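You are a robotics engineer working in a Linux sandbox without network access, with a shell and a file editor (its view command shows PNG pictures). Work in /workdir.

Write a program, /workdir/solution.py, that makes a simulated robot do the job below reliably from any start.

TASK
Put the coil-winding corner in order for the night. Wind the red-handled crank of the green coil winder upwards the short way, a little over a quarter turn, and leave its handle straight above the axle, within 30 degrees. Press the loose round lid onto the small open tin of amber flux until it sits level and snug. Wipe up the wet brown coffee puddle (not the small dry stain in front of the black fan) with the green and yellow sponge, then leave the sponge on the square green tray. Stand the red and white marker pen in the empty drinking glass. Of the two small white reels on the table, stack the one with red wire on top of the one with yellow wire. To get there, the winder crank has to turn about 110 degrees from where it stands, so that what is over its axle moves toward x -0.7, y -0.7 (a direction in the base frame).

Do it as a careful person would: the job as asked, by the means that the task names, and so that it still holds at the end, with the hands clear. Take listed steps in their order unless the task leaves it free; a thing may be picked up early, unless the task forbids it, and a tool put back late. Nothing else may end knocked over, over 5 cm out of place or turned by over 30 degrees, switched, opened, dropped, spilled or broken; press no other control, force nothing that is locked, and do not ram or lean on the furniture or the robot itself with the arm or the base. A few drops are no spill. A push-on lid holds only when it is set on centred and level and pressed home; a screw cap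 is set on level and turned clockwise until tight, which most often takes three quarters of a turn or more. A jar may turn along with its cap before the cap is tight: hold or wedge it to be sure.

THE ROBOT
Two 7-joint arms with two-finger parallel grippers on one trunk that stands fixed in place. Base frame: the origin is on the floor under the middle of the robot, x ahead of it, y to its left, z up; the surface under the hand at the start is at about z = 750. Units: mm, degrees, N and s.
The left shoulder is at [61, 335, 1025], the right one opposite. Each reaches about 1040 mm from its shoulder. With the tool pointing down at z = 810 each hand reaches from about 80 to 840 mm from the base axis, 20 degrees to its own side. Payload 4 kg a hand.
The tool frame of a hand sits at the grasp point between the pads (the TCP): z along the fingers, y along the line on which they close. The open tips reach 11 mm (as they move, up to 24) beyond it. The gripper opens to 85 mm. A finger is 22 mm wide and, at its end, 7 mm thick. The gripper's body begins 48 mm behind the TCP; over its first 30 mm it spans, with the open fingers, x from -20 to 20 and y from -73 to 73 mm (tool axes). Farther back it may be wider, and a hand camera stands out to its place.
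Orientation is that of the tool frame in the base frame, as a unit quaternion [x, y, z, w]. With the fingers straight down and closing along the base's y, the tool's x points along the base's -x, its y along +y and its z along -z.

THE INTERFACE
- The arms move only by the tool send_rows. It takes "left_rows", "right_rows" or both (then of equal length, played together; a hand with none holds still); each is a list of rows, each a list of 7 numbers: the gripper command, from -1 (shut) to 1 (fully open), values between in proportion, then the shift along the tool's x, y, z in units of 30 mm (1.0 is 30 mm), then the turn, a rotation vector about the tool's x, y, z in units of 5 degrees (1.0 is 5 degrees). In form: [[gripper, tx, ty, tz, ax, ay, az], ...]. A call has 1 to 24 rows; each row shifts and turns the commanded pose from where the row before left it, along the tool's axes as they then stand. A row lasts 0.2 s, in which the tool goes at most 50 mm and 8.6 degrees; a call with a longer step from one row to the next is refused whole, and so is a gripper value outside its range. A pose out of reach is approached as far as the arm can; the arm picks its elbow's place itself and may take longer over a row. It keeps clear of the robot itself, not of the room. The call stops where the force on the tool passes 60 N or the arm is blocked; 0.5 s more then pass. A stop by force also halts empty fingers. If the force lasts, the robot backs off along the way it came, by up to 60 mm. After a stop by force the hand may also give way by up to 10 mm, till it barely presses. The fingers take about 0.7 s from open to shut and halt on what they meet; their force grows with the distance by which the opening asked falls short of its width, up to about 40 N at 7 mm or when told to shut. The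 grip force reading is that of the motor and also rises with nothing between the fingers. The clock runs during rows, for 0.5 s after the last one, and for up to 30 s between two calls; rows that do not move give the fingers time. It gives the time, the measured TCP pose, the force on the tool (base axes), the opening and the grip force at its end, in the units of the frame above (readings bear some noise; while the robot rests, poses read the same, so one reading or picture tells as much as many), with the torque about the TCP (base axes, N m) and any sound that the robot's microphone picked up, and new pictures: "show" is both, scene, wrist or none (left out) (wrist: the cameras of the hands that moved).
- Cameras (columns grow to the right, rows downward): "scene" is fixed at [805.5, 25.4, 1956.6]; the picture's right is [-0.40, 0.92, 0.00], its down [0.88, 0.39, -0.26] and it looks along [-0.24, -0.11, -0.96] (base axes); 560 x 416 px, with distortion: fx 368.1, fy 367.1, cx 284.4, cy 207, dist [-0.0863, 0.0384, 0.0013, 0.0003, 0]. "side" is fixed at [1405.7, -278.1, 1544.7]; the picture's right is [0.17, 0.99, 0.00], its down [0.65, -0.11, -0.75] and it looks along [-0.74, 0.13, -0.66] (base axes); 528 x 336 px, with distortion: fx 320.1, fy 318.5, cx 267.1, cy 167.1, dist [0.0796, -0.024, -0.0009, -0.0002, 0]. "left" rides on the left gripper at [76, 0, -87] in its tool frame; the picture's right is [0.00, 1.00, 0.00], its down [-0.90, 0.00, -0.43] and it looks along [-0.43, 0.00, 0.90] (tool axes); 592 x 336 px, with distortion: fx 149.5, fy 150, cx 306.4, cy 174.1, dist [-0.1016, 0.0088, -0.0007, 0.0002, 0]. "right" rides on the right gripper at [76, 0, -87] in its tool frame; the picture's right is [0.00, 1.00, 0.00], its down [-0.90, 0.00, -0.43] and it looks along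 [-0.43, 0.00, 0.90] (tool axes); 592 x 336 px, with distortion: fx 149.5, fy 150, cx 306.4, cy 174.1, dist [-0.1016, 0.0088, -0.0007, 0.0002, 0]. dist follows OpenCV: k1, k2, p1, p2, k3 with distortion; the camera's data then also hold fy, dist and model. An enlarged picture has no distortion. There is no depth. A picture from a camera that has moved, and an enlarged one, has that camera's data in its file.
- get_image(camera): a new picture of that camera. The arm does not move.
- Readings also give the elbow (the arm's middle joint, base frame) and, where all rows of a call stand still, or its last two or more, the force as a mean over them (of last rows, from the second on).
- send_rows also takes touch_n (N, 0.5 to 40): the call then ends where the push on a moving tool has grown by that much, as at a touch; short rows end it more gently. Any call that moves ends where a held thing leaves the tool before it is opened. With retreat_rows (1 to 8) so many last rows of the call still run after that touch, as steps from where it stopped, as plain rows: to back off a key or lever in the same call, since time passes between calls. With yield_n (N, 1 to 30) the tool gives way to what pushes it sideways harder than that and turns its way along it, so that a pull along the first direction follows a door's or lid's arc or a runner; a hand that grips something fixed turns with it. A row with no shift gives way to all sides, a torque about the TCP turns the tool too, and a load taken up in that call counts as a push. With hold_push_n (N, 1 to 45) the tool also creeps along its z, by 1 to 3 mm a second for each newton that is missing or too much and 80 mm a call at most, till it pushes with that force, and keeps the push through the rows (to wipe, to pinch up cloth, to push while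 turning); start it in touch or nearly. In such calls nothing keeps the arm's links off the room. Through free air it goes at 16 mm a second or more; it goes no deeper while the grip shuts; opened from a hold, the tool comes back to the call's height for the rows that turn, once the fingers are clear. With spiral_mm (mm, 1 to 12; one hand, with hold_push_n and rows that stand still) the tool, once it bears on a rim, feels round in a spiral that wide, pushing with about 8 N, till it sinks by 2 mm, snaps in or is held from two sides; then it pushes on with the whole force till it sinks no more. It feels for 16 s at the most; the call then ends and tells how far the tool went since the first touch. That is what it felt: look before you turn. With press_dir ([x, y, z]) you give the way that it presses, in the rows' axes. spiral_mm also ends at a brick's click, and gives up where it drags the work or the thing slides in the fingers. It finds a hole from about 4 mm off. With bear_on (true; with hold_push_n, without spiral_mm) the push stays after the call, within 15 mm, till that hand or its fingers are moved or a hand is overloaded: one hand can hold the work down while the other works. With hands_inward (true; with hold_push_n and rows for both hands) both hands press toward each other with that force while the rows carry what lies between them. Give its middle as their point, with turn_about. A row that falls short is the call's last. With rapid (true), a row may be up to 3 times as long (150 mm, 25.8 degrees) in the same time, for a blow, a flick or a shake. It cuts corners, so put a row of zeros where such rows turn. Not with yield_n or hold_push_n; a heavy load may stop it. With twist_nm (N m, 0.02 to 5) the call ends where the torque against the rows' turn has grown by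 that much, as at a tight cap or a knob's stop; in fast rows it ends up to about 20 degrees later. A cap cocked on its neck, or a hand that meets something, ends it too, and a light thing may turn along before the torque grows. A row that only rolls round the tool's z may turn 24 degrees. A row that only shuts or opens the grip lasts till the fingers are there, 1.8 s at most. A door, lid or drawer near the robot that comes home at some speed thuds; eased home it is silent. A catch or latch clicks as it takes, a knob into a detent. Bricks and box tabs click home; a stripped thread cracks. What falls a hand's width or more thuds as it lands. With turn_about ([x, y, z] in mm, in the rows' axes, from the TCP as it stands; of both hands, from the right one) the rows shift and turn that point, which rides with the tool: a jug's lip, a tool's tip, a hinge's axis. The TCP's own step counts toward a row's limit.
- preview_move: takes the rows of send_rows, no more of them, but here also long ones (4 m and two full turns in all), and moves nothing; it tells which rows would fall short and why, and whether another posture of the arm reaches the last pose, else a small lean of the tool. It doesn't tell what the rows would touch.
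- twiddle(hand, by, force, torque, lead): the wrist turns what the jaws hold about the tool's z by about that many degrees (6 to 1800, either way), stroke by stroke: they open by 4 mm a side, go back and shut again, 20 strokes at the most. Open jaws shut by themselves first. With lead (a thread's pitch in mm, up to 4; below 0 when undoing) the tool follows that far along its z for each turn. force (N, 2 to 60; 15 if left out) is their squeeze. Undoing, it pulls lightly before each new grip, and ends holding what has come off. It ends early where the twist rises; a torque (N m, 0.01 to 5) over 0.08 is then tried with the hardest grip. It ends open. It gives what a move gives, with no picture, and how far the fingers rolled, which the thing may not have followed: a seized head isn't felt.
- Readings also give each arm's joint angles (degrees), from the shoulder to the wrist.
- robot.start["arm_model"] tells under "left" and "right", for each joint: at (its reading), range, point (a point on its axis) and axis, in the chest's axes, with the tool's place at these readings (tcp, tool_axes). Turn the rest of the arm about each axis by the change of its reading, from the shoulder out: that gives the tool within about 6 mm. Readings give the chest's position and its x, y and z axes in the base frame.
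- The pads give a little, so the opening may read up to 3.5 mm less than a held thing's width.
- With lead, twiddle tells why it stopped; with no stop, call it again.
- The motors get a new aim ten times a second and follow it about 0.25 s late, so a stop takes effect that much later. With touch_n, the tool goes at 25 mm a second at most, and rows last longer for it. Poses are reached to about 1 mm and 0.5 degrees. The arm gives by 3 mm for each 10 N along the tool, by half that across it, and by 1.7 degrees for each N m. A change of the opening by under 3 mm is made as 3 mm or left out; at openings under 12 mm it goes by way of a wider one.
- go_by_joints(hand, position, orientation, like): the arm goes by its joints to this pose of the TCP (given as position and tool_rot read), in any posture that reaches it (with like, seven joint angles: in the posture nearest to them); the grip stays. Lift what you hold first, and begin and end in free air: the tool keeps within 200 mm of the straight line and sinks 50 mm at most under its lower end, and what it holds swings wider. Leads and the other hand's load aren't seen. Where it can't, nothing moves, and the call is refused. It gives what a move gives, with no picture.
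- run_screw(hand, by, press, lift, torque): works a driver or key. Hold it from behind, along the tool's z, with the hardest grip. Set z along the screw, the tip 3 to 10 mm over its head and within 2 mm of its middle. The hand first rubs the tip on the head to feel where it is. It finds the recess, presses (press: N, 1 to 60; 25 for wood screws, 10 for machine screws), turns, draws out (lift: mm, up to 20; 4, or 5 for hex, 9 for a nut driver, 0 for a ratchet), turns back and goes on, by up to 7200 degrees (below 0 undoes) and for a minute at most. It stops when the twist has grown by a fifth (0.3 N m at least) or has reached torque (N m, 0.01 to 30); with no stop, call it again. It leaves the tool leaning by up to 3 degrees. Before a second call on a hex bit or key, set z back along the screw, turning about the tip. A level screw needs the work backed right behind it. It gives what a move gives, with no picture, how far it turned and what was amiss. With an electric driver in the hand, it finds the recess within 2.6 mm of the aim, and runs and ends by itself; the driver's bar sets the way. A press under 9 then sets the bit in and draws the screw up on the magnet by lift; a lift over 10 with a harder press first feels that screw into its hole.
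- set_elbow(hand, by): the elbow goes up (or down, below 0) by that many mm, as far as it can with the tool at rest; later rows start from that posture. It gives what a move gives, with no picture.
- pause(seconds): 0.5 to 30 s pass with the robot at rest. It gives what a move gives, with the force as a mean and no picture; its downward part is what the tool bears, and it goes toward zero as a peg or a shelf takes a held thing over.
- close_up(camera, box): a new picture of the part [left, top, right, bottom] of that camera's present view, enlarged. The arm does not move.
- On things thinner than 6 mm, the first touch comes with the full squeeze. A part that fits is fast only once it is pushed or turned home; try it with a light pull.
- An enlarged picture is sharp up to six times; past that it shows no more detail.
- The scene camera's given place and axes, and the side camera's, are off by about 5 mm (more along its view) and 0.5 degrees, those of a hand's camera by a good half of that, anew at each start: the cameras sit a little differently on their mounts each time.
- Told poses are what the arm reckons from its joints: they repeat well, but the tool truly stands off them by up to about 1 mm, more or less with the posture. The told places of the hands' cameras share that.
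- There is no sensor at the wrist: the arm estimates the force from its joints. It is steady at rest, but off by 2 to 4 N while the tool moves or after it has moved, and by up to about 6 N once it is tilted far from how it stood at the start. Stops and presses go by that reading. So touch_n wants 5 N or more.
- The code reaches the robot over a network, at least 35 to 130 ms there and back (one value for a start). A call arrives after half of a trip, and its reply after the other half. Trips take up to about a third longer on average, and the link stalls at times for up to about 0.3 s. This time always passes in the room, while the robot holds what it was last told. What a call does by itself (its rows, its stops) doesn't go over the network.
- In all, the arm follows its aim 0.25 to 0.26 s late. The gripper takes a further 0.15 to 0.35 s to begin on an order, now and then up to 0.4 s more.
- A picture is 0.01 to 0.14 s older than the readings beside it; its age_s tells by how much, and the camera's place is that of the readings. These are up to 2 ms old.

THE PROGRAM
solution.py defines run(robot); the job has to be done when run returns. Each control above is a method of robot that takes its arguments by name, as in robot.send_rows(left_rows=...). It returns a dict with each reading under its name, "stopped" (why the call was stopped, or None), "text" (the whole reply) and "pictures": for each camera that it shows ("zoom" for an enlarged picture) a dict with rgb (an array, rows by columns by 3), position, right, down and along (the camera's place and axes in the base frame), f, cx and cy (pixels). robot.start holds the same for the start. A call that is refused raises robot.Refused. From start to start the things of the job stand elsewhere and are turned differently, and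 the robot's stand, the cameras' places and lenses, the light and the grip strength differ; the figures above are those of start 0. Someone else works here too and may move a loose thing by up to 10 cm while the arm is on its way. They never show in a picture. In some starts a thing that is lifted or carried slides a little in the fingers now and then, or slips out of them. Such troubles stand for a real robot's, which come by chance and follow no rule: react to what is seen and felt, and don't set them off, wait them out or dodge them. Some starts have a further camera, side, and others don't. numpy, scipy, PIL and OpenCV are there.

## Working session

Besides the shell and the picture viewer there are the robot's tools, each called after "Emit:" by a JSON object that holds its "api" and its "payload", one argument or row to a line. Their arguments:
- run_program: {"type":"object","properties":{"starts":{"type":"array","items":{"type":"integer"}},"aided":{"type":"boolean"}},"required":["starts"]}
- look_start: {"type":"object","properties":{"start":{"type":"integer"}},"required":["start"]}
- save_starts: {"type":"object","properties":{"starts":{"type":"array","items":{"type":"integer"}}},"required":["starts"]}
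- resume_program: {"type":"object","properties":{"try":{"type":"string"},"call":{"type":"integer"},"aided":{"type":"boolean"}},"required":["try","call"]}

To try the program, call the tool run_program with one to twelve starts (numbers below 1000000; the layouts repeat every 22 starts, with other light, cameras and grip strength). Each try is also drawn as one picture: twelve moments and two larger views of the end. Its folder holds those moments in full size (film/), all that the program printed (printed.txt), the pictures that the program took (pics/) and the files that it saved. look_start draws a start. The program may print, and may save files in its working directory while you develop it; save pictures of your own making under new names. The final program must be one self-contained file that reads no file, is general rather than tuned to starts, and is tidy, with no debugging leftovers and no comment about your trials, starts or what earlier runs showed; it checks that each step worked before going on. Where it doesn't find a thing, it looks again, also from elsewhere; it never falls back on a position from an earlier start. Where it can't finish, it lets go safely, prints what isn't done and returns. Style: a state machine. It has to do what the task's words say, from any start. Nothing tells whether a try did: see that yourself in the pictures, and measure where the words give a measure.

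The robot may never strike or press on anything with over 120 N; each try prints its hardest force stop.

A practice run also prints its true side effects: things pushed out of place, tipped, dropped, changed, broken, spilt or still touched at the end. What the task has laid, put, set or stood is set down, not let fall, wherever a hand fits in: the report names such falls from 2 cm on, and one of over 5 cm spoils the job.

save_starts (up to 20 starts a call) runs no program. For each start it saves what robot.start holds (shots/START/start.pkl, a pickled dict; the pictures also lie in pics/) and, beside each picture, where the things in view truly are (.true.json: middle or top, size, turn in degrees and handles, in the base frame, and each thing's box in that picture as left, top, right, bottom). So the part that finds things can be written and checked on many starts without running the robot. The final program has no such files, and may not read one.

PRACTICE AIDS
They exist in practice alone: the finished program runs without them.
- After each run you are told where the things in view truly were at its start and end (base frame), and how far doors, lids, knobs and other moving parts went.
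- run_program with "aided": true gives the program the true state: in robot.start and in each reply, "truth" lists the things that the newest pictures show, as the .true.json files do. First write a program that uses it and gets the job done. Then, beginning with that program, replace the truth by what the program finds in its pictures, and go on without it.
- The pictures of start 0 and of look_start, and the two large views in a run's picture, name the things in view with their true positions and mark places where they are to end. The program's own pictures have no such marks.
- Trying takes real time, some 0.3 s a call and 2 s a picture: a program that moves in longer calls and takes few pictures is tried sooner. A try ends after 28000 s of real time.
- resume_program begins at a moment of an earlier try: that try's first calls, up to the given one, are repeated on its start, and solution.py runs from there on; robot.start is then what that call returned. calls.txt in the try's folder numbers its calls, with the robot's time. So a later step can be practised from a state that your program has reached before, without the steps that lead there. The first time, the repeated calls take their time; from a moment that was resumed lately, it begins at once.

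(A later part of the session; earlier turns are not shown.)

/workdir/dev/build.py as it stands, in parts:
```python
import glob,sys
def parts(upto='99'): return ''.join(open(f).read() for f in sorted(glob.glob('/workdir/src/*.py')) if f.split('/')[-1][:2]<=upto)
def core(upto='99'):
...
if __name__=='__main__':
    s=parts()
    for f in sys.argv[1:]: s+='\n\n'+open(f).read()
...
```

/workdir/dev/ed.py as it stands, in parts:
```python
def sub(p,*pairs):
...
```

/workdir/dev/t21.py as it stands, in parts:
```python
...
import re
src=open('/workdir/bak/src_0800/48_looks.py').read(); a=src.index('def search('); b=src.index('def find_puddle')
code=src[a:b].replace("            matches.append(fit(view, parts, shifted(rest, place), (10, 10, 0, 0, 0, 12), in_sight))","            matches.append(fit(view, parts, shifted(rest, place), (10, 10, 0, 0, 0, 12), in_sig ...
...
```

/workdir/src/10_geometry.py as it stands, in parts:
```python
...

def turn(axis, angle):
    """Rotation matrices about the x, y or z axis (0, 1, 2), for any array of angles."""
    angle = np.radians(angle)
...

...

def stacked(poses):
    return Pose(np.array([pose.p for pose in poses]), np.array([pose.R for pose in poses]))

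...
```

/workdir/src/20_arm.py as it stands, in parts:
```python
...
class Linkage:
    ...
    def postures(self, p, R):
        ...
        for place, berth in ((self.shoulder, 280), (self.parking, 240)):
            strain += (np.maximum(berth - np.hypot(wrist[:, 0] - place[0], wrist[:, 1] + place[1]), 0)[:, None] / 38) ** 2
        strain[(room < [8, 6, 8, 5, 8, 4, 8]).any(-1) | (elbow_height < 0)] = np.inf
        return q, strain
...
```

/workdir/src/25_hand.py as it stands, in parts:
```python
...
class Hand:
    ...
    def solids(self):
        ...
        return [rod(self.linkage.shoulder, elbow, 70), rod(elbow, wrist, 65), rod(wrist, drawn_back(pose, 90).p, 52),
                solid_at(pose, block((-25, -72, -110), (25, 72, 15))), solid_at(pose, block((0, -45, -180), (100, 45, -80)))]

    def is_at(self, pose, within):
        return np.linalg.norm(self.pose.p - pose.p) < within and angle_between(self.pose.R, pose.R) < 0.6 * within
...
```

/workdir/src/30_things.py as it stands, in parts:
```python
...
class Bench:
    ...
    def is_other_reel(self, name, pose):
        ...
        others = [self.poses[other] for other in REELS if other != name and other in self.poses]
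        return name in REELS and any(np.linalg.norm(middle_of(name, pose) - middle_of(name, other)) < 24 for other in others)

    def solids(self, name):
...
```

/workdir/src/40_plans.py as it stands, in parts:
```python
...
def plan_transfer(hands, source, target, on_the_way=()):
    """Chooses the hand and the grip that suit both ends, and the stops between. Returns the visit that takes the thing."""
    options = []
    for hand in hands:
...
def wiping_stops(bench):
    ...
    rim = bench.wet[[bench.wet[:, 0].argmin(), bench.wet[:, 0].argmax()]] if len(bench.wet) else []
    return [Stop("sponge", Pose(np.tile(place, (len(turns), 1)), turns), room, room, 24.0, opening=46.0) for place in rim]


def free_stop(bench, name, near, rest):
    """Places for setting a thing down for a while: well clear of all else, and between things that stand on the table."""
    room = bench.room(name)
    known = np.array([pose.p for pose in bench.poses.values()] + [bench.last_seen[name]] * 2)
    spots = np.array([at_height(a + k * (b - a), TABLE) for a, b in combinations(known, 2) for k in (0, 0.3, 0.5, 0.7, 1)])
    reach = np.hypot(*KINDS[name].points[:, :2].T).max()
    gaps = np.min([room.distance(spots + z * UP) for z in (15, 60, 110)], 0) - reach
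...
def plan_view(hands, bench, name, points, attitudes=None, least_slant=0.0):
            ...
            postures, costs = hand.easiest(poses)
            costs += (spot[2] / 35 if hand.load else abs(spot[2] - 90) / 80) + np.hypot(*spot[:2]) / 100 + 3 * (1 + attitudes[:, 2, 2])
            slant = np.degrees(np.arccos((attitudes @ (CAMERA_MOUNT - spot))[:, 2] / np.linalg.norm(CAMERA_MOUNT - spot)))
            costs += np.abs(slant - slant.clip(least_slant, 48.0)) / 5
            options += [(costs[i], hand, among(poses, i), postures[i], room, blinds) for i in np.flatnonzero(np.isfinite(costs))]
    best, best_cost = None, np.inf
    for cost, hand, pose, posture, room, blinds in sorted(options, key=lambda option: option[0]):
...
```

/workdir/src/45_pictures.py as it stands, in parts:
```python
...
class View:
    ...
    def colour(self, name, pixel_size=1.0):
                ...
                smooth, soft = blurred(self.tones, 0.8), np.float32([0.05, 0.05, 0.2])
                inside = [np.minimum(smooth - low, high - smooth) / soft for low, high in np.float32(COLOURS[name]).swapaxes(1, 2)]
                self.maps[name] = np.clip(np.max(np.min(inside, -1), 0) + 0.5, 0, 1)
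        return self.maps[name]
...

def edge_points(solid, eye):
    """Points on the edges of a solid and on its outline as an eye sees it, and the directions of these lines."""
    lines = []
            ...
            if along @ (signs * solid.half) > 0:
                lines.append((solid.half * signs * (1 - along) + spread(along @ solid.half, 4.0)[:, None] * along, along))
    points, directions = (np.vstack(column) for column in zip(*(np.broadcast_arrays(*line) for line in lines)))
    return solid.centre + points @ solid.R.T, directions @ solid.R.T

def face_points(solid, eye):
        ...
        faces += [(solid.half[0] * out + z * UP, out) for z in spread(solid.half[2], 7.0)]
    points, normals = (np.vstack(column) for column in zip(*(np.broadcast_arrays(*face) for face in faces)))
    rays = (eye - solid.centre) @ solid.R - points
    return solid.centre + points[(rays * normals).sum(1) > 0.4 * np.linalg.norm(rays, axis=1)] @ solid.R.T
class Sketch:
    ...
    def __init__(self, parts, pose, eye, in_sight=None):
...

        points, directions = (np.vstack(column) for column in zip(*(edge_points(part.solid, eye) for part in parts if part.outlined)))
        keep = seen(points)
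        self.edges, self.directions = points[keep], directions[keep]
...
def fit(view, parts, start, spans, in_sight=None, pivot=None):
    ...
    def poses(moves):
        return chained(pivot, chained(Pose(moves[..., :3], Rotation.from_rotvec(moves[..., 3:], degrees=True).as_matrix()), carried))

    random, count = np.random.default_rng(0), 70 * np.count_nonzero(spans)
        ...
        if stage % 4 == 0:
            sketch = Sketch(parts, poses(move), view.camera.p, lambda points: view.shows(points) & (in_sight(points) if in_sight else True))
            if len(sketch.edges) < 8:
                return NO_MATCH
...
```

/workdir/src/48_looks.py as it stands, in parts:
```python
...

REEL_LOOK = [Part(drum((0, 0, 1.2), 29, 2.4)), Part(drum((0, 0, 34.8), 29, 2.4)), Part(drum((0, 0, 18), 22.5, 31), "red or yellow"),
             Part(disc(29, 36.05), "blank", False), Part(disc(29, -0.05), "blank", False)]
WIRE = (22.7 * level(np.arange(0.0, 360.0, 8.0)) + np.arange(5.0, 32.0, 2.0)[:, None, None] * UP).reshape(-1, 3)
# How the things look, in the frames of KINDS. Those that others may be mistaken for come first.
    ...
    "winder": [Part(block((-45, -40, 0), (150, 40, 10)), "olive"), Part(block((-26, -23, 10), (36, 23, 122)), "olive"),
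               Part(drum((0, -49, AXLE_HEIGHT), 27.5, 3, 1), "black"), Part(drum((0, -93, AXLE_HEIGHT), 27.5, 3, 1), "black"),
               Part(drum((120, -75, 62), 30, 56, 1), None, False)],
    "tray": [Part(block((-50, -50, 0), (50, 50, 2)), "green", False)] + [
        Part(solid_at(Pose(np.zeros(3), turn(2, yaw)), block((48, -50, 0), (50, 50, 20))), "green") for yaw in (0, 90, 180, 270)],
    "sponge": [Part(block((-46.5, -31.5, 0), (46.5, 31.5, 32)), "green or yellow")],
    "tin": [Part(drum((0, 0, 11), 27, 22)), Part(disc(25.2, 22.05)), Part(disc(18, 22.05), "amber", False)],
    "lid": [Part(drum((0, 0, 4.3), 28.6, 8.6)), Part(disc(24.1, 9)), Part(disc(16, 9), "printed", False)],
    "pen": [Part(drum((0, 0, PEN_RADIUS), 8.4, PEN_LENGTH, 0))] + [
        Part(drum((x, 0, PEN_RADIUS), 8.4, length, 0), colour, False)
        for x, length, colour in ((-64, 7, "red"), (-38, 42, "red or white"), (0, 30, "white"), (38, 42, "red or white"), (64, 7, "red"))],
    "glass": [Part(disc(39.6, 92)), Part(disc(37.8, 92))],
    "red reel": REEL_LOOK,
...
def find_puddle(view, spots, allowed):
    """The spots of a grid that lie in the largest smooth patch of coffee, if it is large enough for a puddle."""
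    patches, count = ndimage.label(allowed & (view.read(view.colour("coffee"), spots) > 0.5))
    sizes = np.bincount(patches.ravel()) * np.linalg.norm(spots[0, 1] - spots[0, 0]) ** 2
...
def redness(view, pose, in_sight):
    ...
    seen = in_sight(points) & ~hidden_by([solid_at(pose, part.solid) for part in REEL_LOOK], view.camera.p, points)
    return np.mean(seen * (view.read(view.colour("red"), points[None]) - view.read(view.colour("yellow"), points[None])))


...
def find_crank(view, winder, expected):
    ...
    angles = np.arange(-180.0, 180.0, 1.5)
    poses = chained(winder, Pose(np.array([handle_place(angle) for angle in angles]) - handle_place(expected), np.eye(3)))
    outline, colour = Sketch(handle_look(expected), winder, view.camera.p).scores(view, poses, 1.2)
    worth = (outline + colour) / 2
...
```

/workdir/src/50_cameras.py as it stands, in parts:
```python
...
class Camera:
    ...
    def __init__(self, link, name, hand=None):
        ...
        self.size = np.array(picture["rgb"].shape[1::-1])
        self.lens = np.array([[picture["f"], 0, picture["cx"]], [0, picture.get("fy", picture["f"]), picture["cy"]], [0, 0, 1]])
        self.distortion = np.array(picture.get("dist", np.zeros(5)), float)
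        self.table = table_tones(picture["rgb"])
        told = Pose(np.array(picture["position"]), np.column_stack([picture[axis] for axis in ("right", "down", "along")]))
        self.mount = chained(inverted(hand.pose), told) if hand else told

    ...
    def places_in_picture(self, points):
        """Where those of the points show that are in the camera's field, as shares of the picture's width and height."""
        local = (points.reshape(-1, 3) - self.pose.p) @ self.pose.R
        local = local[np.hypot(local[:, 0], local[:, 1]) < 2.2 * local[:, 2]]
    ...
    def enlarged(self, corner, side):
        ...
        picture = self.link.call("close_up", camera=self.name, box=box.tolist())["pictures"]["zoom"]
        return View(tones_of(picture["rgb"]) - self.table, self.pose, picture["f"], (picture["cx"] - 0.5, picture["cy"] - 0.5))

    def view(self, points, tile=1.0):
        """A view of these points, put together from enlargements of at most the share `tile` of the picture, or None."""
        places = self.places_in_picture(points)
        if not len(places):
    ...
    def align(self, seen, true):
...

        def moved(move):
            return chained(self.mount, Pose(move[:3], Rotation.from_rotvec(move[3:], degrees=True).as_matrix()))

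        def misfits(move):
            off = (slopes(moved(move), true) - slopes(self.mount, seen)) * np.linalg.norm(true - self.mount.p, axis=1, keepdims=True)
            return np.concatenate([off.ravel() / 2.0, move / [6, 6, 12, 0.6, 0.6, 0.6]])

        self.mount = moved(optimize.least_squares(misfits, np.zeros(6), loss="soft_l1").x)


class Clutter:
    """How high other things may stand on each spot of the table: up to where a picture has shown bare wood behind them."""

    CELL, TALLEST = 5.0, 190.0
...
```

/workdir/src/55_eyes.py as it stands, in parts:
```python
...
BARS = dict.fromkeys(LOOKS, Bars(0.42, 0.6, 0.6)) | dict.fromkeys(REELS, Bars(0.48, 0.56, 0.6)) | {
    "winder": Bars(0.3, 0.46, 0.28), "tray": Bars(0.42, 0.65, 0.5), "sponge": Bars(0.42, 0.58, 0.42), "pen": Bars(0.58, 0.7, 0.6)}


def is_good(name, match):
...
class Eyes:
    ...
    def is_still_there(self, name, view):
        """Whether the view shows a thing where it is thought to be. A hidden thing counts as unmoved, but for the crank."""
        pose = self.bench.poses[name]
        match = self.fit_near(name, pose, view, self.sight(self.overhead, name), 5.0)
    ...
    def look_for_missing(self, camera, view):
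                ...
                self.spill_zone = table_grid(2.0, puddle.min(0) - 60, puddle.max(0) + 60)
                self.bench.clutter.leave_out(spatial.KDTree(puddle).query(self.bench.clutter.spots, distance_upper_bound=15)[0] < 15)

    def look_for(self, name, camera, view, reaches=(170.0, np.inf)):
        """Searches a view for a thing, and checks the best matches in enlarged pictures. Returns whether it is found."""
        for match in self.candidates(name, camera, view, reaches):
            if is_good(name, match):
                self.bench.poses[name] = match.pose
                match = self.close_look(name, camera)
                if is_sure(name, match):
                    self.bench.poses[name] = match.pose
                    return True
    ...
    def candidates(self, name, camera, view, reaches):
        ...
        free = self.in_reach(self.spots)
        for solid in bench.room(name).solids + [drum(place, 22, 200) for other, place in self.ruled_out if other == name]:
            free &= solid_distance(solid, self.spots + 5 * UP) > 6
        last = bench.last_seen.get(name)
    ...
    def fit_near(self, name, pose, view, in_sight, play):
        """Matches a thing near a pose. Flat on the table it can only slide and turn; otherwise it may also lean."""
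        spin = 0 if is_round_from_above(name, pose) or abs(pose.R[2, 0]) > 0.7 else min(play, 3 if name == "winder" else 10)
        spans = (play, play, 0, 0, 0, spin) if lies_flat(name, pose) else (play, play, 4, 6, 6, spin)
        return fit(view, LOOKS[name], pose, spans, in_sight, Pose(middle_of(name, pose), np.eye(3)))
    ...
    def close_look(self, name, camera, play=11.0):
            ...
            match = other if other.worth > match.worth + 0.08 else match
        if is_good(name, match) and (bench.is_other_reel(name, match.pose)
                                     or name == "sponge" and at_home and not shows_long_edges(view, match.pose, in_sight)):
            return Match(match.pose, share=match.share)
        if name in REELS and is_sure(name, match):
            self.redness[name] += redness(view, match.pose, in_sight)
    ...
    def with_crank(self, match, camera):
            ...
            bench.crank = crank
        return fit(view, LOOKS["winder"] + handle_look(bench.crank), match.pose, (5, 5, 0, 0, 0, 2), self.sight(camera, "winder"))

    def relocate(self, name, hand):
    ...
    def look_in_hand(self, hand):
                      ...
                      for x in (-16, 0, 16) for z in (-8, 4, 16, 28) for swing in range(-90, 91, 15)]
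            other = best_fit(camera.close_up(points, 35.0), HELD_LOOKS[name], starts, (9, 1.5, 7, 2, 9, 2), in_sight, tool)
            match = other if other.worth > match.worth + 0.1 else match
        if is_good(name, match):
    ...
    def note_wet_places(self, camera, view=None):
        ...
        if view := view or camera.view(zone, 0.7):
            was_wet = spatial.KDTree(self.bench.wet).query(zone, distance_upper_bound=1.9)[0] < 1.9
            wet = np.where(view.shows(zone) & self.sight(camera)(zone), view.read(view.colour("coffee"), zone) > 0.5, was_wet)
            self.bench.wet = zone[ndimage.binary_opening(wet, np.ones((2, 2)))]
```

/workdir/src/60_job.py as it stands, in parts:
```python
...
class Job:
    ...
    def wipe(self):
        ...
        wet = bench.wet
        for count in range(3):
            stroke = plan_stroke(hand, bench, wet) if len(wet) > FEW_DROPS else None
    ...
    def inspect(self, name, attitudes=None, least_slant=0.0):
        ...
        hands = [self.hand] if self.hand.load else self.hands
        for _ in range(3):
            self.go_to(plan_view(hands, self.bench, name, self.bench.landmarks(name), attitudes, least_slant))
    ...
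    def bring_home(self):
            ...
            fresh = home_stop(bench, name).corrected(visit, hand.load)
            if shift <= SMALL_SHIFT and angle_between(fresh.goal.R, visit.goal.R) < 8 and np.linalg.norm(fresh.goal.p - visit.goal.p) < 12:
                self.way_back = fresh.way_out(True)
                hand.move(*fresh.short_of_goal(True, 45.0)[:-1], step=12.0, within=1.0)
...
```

```bash
cd /workdir; cp -r src bak/src_1145; cd dev; cat ed.py; cat > tidy1.py <<'EOF'
from ed import sub
sub('20_arm.py',
("""            strain += (np.maximum(berth - np.hypot(wrist[:, 0] - place[0], wrist[:, 1] + place[1]), 0)[:, None] / 38) ** 2
""","""            gap = np.hypot(wrist[:, 0] - place[0], wrist[:, 1] + place[1])
            strain += (np.maximum(berth - gap, 0)[:, None] / 38) ** 2
"""))
sub('25_hand.py',
("""                solid_at(pose, block((-25, -72, -110), (25, 72, 15))), solid_at(pose, block((0, -45, -180), (100, 45, -80)))]
""","""                solid_at(pose, block((-25, -72, -110), (25, 72, 15))),
                solid_at(pose, block((0, -45, -180), (100, 45, -80)))]
"""))
sub('30_things.py',
("""        return name in REELS and any(np.linalg.norm(middle_of(name, pose) - middle_of(name, other)) < 24 for other in others)
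""","""        distances = [np.linalg.norm(middle_of(name, pose) - middle_of(name, other)) for other in others]
        return name in REELS and min(distances, default=np.inf) < 24
"""))
sub('40_plans.py',
('''    """Chooses the hand and the grip that suit both ends, and the stops between. Returns the visit that takes the thing."""
''','''    """Chooses the hand and grip that suit both ends and the stops between. Returns the visit that takes the thing."""
'''),
("""    return [Stop("sponge", Pose(np.tile(place, (len(turns), 1)), turns), room, room, 24.0, opening=46.0) for place in rim]
""","""    return [Stop("sponge", Pose(np.tile(place, (len(turns), 1)), turns), room, room, 24.0, opening=46.0)
            for place in rim]
"""),
('''    """Places for setting a thing down for a while: well clear of all else, and between things that stand on the table."""
''','''    """Places for setting a thing down for a while: between the things on the table, but well clear of them."""
'''),
("""    spots = np.array([at_height(a + k * (b - a), TABLE) for a, b in combinations(known, 2) for k in (0, 0.3, 0.5, 0.7, 1)])
""","""    spots = np.array([at_height(a + share * (b - a), TABLE)
                      for a, b in combinations(known, 2) for share in (0, 0.3, 0.5, 0.7, 1)])
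"""),
("""            costs += (spot[2] / 35 if hand.load else abs(spot[2] - 90) / 80) + np.hypot(*spot[:2]) / 100 + 3 * (1 + attitudes[:, 2, 2])
            slant = np.degrees(np.arccos((attitudes @ (CAMERA_MOUNT - spot))[:, 2] / np.linalg.norm(CAMERA_MOUNT - spot)))
            costs += np.abs(slant - slant.clip(least_slant, 48.0)) / 5
            options += [(costs[i], hand, among(poses, i), postures[i], room, blinds) for i in np.flatnonzero(np.isfinite(costs))]
""","""            costs += spot[2] / 35 if hand.load else abs(spot[2] - 90) / 80
            costs += np.hypot(*spot[:2]) / 100 + 3 * (1 + attitudes[:, 2, 2])
            to_camera = CAMERA_MOUNT - spot
            slant = np.degrees(np.arccos((attitudes @ to_camera)[:, 2] / np.linalg.norm(to_camera)))
            costs += np.abs(slant - slant.clip(least_slant, 48.0)) / 5
            options += [(costs[i], hand, among(poses, i), postures[i], room, blinds)
                        for i in np.flatnonzero(np.isfinite(costs))]
"""))
sub('45_pictures.py',
("""                inside = [np.minimum(smooth - low, high - smooth) / soft for low, high in np.float32(COLOURS[name]).swapaxes(1, 2)]
""","""                boxes = np.float32(COLOURS[name]).swapaxes(1, 2)
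                inside = [np.minimum(smooth - low, high - smooth) / soft for low, high in boxes]
"""),
("""                lines.append((solid.half * signs * (1 - along) + spread(along @ solid.half, 4.0)[:, None] * along, along))
    points, directions = (np.vstack(column) for column in zip(*(np.broadcast_arrays(*line) for line in lines)))
""","""                middle = solid.half * signs * (1 - along)
                lines.append((middle + spread(along @ solid.half, 4.0)[:, None] * along, along))
    points, directions = joined(lines)
"""),
("""    points, normals = (np.vstack(column) for column in zip(*(np.broadcast_arrays(*face) for face in faces)))
""","""    points, normals = joined(faces)
"""),
("""        points, directions = (np.vstack(column) for column in zip(*(edge_points(part.solid, eye) for part in parts if part.outlined)))
""","""        points, directions = joined([edge_points(part.solid, eye) for part in parts if part.outlined])
"""),
('''def edge_points(solid, eye):
''','''def joined(groups):
    """All points and all directions out of groups of points, each with one direction or with one for every point."""
    return [np.vstack(column) for column in zip(*(np.broadcast_arrays(*group) for group in groups))]


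def edge_points(solid, eye):
'''),
("""        return chained(pivot, chained(Pose(moves[..., :3], Rotation.from_rotvec(moves[..., 3:], degrees=True).as_matrix()), carried))
""","""        return chained(pivot, chained(pose_of_move(moves), carried))

    def seen(points):
        return view.shows(points) & (in_sight(points) if in_sight else True)
"""),
("""            sketch = Sketch(parts, poses(move), view.camera.p, lambda points: view.shows(points) & (in_sight(points) if in_sight else True))
""","""            sketch = Sketch(parts, poses(move), view.camera.p, seen)
"""))
sub('10_geometry.py',
('''def stacked(poses):
''','''def pose_of_move(move):
    """The pose that a shift and a rotation vector (six numbers, or n times six) lead to."""
    return Pose(move[..., :3], Rotation.from_rotvec(move[..., 3:], degrees=True).as_matrix())


def stacked(poses):
'''))
sub('48_looks.py',
("""REEL_LOOK = [Part(drum((0, 0, 1.2), 29, 2.4)), Part(drum((0, 0, 34.8), 29, 2.4)), Part(drum((0, 0, 18), 22.5, 31), "red or yellow"),
""","""REEL_LOOK = [Part(drum((0, 0, 1.2), 29, 2.4)), Part(drum((0, 0, 34.8), 29, 2.4)),
             Part(drum((0, 0, 18), 22.5, 31), "red or yellow"),
"""),
("""               Part(drum((0, -49, AXLE_HEIGHT), 27.5, 3, 1), "black"), Part(drum((0, -93, AXLE_HEIGHT), 27.5, 3, 1), "black"),
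""","""               Part(drum((0, -49, AXLE_HEIGHT), 27.5, 3, 1), "black"),
               Part(drum((0, -93, AXLE_HEIGHT), 27.5, 3, 1), "black"),
"""),
("""        Part(solid_at(Pose(np.zeros(3), turn(2, yaw)), block((48, -50, 0), (50, 50, 20))), "green") for yaw in (0, 90, 180, 270)],
""","""        Part(solid_at(Pose(np.zeros(3), turn(2, yaw)), block((48, -50, 0), (50, 50, 20))), "green")
        for yaw in (0, 90, 180, 270)],
"""),
("""        Part(drum((x, 0, PEN_RADIUS), 8.4, length, 0), colour, False)
        for x, length, colour in ((-64, 7, "red"), (-38, 42, "red or white"), (0, 30, "white"), (38, 42, "red or white"), (64, 7, "red"))],
""","""        Part(drum((x, 0, PEN_RADIUS), 8.4, length, 0), colour, False) for x, length, colour in (
            (-64, 7, "red"), (-38, 42, "red or white"), (0, 30, "white"), (38, 42, "red or white"), (64, 7, "red"))],
"""),
("""    patches, count = ndimage.label(allowed &""","""    patches, _ = ndimage.label(allowed &"""),
("""    return np.mean(seen * (view.read(view.colour("red"), points[None]) - view.read(view.colour("yellow"), points[None])))
""","""    red, yellow = (view.read(view.colour(name), points[None]) for name in ("red", "yellow"))
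    return np.mean(seen * (red - yellow))
"""),
("""    poses = chained(winder, Pose(np.array([handle_place(angle) for angle in angles]) - handle_place(expected), np.eye(3)))
""","""    shifts = np.array([handle_place(angle) for angle in angles]) - handle_place(expected)
    poses = chained(winder, Pose(shifts, np.eye(3)))
"""))
sub('50_cameras.py',
("""        self.lens = np.array([[picture["f"], 0, picture["cx"]], [0, picture.get("fy", picture["f"]), picture["cy"]], [0, 0, 1]])
""","""        self.lens = np.array([[picture["f"], 0, picture["cx"]],
                              [0, picture.get("fy", picture["f"]), picture["cy"]], [0, 0, 1]])
"""),
("""        told = Pose(np.array(picture["position"]), np.column_stack([picture[axis] for axis in ("right", "down", "along")]))
""","""        axes = np.column_stack([picture[axis] for axis in ("right", "down", "along")])
        told = Pose(np.array(picture["position"]), axes)
"""),
('''        """Where those of the points show that are in the camera's field, as shares of the picture's width and height."""
''','''        """Where the points in the camera's field show, as shares of the picture's width and height."""
'''),
("""        return View(tones_of(picture["rgb"]) - self.table, self.pose, picture["f"], (picture["cx"] - 0.5, picture["cy"] - 0.5))
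""","""        centre = (picture["cx"] - 0.5, picture["cy"] - 0.5)
        return View(tones_of(picture["rgb"]) - self.table, self.pose, picture["f"], centre)
"""),
('''        """A view of these points, put together from enlargements of at most the share `tile` of the picture, or None."""
''','''        """A view of these points, made of enlargements of at most the share `tile` of the picture, or None."""
'''),
("""        def moved(move):
            return chained(self.mount, Pose(move[:3], Rotation.from_rotvec(move[3:], degrees=True).as_matrix()))

        def misfits(move):
            off = (slopes(moved(move), true) - slopes(self.mount, seen)) * np.linalg.norm(true - self.mount.p, axis=1, keepdims=True)
            return np.concatenate([off.ravel() / 2.0, move / [6, 6, 12, 0.6, 0.6, 0.6]])

        self.mount = moved(optimize.least_squares(misfits, np.zeros(6), loss="soft_l1").x)
""","""        def misfits(move):
            off = (slopes(chained(self.mount, pose_of_move(move)), true) - slopes(self.mount, seen)) * distances
            return np.concatenate([off.ravel() / 2.0, move / [6, 6, 12, 0.6, 0.6, 0.6]])

        distances = np.linalg.norm(true - self.mount.p, axis=1, keepdims=True)
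        self.mount = chained(self.mount, pose_of_move(optimize.least_squares(misfits, np.zeros(6), loss="soft_l1").x))
"""),
('''    """How high other things may stand on each spot of the table: up to where a picture has shown bare wood behind them."""
''','''    """How high other things may stand on each spot of the table: up to where a picture shows bare wood behind."""
'''))
sub('55_eyes.py',
("""    "winder": Bars(0.3, 0.46, 0.28), "tray": Bars(0.42, 0.65, 0.5), "sponge": Bars(0.42, 0.58, 0.42), "pen": Bars(0.58, 0.7, 0.6)}
""","""    "winder": Bars(0.3, 0.46, 0.28), "tray": Bars(0.42, 0.65, 0.5), "sponge": Bars(0.42, 0.58, 0.42),
    "pen": Bars(0.58, 0.7, 0.6)}
"""),
('''        """Whether the view shows a thing where it is thought to be. A hidden thing counts as unmoved, but for the crank."""
''','''        """Whether the view shows a thing where it is thought to be. What is hidden passes, but for the crank."""
'''),
("""                self.bench.clutter.leave_out(spatial.KDTree(puddle).query(self.bench.clutter.spots, distance_upper_bound=15)[0] < 15)
""","""                self.bench.clutter.leave_out(are_near(self.bench.clutter.spots, puddle, 15.0))
"""),
('''        """Searches a view for a thing, and checks the best matches in enlarged pictures. Returns whether it is found."""
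''','''        """Searches a view for a thing and checks the best matches in enlargements. Returns whether it is found."""
'''),
("""        for solid in bench.room(name).solids + [drum(place, 22, 200) for other, place in self.ruled_out if other == name]:
""","""        ruled_out = [drum(place, 22, 200) for other, place in self.ruled_out if other == name]
        for solid in bench.room(name).solids + ruled_out:
"""),
("""        spin = 0 if is_round_from_above(name, pose) or abs(pose.R[2, 0]) > 0.7 else min(play, 3 if name == "winder" else 10)
""","""        turn_shows = not is_round_from_above(name, pose) and abs(pose.R[2, 0]) <= 0.7
        spin = min(play, 3 if name == "winder" else 10) if turn_shows else 0
"""),
("""        if is_good(name, match) and (bench.is_other_reel(name, match.pose)
                                     or name == "sponge" and at_home and not shows_long_edges(view, match.pose, in_sight)):
            return Match(match.pose, share=match.share)
""","""        if is_good(name, match):
            is_bare_tray = name == "sponge" and at_home and not shows_long_edges(view, match.pose, in_sight)
            if is_bare_tray or bench.is_other_reel(name, match.pose):
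                return Match(match.pose, share=match.share)
"""),
("""        return fit(view, LOOKS["winder"] + handle_look(bench.crank), match.pose, (5, 5, 0, 0, 0, 2), self.sight(camera, "winder"))
""","""        parts = LOOKS["winder"] + handle_look(bench.crank)
        return fit(view, parts, match.pose, (5, 5, 0, 0, 0, 2), self.sight(camera, "winder"))
"""),
("""            other = best_fit(camera.close_up(points, 35.0), HELD_LOOKS[name], starts, (9, 1.5, 7, 2, 9, 2), in_sight, tool)
""","""            view = camera.close_up(points, 35.0)
            other = best_fit(view, HELD_LOOKS[name], starts, (9, 1.5, 7, 2, 9, 2), in_sight, tool)
"""),
("""            was_wet = spatial.KDTree(self.bench.wet).query(zone, distance_upper_bound=1.9)[0] < 1.9
            wet = np.where(view.shows(zone) & self.sight(camera)(zone), view.read(view.colour("coffee"), zone) > 0.5, was_wet)
""","""            seen = view.shows(zone) & self.sight(camera)(zone)
            wet = np.where(seen, view.read(view.colour("coffee"), zone) > 0.5, are_near(zone, self.bench.wet, 1.9))
"""))
sub('10_geometry.py',
('''def turn(axis, angle):
''','''def are_near(points, others, within):
    """Which points lie within a distance of one of the others."""
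    return spatial.KDTree(others).query(points, distance_upper_bound=within)[0] < within


def turn(axis, angle):
'''))
sub('60_job.py',
("for count in range(3):","for _ in range(3):"),
("""            if shift <= SMALL_SHIFT and angle_between(fresh.goal.R, visit.goal.R) < 8 and np.linalg.norm(fresh.goal.p - visit.goal.p) < 12:
""","""            turned, gone = angle_between(fresh.goal.R, visit.goal.R), np.linalg.norm(fresh.goal.p - visit.goal.p)
            if shift <= SMALL_SHIFT and turned < 8 and gone < 12:
"""))
EOF
python3 tidy1.py && python3 build.py && python3 lint.py; cat hooks.py | head -80
```

```text
def sub(p,*pairs):
    p='/workdir/src/'+p; s=open(p).read()
    for a,b in pairs:
        assert s.count(a)==1,(p,a,s.count(a)); s=s.replace(a,b)
    open(p,'w').write(s)
2386 lines; >120: 0 max 120
# ---- logging hooks (development only; the truth is only compared against, never used)
import sys, pickle, time
sys.path.insert(0, '/workdir/dev')
import truth as _T
_C = __import__('types').SimpleNamespace(**globals())
_S = __import__('types').SimpleNamespace(k=0, truth=[], pic=None, job=None, t0=time.time())
_NM = {'lid': 'flux tin lid', 'pen': 'marker pen', 'red reel': 'wire reel', 'yellow reel': 'wire reel', 'sponge': 'sponge', 'tin': 'flux tin', 'tray': 'pin tray', 'glass': 'rinsing glass'}
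def log(*a): print(*a, file=open('log.txt', 'a'))
def _r(v, d=1): return np.round(np.asarray(v, float), d).tolist()
def _err(name, pose, R=np.eye(3)):
    if pose is None: return ''
    if name == 'winder':
        ts = [t for t in _S.truth if t['name'] == 'winder crank']
        return ts and f"e{_r((pose.p - ts[0]['pivot'])[:2])} crank {_S.job.bench.crank:.0f}/{180 - ts[0]['now']:.0f}" or ''
    c = middle_of(name, pose); ts = [t for t in _S.truth if t['name'] == _NM[name]]
    if not ts: return ''
    t = min(ts, key=lambda t: np.linalg.norm(t['centre'] - c))
    return f"e{_r((c - t['centre']) @ R)}" + (f" tilt{t['tilt']}" if t.get('tilt') else '')
def _m(m): return f'w{m.worth:.2f} o{m.outline:.2f} c{m.colour:.2f} s{m.share:.2f}'
def _dump(tag, view, **k):
    if view is None: return
    _S.k += 1; j = _S.job
    pickle.dump(dict(tones=view.tones.astype(np.float16), camera=tuple(view.camera), focal=view.focal, centre=view.centre, truth=_S.truth,
        poses={n: tuple(p) for n, p in j.bench.poses.items()}, crank=j.bench.crank, side=j.hand.side,
        hands={h.side: dict(pose=tuple(h.pose), width=h.width, load=h.load and (h.load.name, tuple(h.load.pose)), mount=tuple(j.eyes.cameras[h].mount)) for h in j.hands}, **k),
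        open(f'y{_S.k:03d}_{tag}.pkl', 'wb'))
    return _S.k
def _wrap(cls, name):
    def deco(f):
        old = getattr(cls, name); setattr(cls, name, lambda self, *a, **k: f(old, self, *a, **k))
    return deco
@_wrap(Job, 'run')
def _(old, self):
    _S.job = self; old(self); log(f'END t={self.link.readings["t"]:.0f} real={time.time() - _S.t0:.0f} cpu={time.process_time():.0f}', [c.words for c in CHORES if not self.is_done(c)])
_print = print
def print(*a, **k):
    _print(*a, **k)
    if 'file' not in k: log('  >>', *a)
@_wrap(Link, 'call')
def _(old, self, control, **k):
    r = old(self, control, **k)
    if control == 'close_up': _S.truth = (_S.truth if _S.pic == 'open' else []) + (r.get('truth') or []); _S.pic = _S.pic and 'open'
    if control == 'preview_move' and 'fall short' in r['text']: log('   ! preview', r['text'][:300].replace('\n', ' '))
    heard = [l for l in r['text'].split('\n') if 'heard' in l]
    if heard or (r.get('stopped') and 'as much as was asked' not in r['stopped']): log('   !', r.get('t'), heard, (r.get('stopped') or '')[:90])
    return r
@_wrap(Camera, 'view')
def _(old, self, *a):
    _S.pic = 'new'; v = _S.view = old(self, *a); _S.pic = None; return v
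@_wrap(Camera, 'calibrate')
def _(old, self):
    p = self.mount.p; old(self); log('calib', self.name, _r(self.mount.p - p))
@_wrap(Camera, 'align')
def _(old, self, seen, true):
    p = self.mount; old(self, seen, true); log('align', len(seen), _r(self.mount.p - p.p), round(angle_between(p.R, self.mount.R), 2))
@_wrap(Eyes, 'close_look')
def _(old, self, name, camera, *a):
    pose = self.bench.poses[name]; m = old(self, name, camera, *a)
    kind = 'pre' if getattr(_S, 'searching', 0) and not self.aligned else 'check' if getattr(_S, 'searching', 0) else "look" if self.aligned else "far"
    if kind == 'pre': return m
    k = _dump(name.replace(' ', ''), _S.view, name=name, start=tuple(pose), cam=camera.name, match=m.pose and tuple(m.pose))
    log(f'  {k} {kind} {name} {camera.name[0]} {_m(m)}', _err(name, m.pose), 'REJECTED ' + str(_r(pose.p, 0)) if kind == 'check' and not is_sure(name, m) else '' if is_good(name, m) or m.share <= IN_SIGHT else 'BAD'); return m
@_wrap(Eyes, 'with_crank')
def _(old, self, *a):
    m = old(self, *a); log('  crank', _m(m), _err('winder', m.pose)); return m
@_wrap(Eyes, 'look_for')
def _(old, self, name, camera, view, *a):
    _S.searching = 1; r = old(self, name, camera, view, *a); _S.searching = 0
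    if self.aligned and (not r or name in self.bench.last_seen or camera.hand): log('  search', name, camera.name, r and _r(self.bench.poses[name].p, 0), _dump('search', view, name=name, cam=camera.name))
    return r
@_wrap(Eyes, 'is_still_there')
def _(old, self, name, view):
    r = old(self, name, view)
    if not r: log('  not still there:', name, _m(_S.fit))
    return r
@_wrap(Eyes, 'survey')
def _(old, self):
    first = not self.aligned; old(self); r = self.doubtful; b = self.bench
    log(f'[{self.hands[0].link.readings["t"]:.0f}] survey missing', self.missing(), 'doubts', r, 'wet', len(b.wet), 'redness', _r(list(self.redness.values()), 2))
    if first: pickle.dump(dict(heights=b.clutter.heights.astype(np.uint8), poses={n: tuple(p) for n, p in b.poses.items()}, wet=b.wet), open('first.pkl', 'wb'))
```

```bash
cd /workdir/dev; time python3 kin.py 0 2>&1 | tail -5; python3 build.py hooks.py; cat lg.sh
```

```text
0 t182 cpu39 lid:r p-0 r0 c0 g40 | spo:r p-0 r0 c0 g20 | pen:r p-15 r0 c1 g27 | red:r p10 r0 c0 g48 [57, 62, 191, 88]
#!/bin/bash
# the notable lines of the logs of a run
for d in /workdir/runs/$1*; do echo "== $(basename $d)"; grep -E "DROP|BAD|REJECTED|>>|!|END|search|not still|multi|PRESS|swing|lowered|missing \['|align|redness \[[^]]*\]$" $d/log.txt | grep -v "far " | grep -vE "^\[[0-9]+\] survey missing \[\]|heard: snap" | cut -c1-150 | tr '\n' '|' | sed 's/  */ /g'; echo; done
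real	0m40.160s
user	0m39.865s
sys	0m0.296s
```

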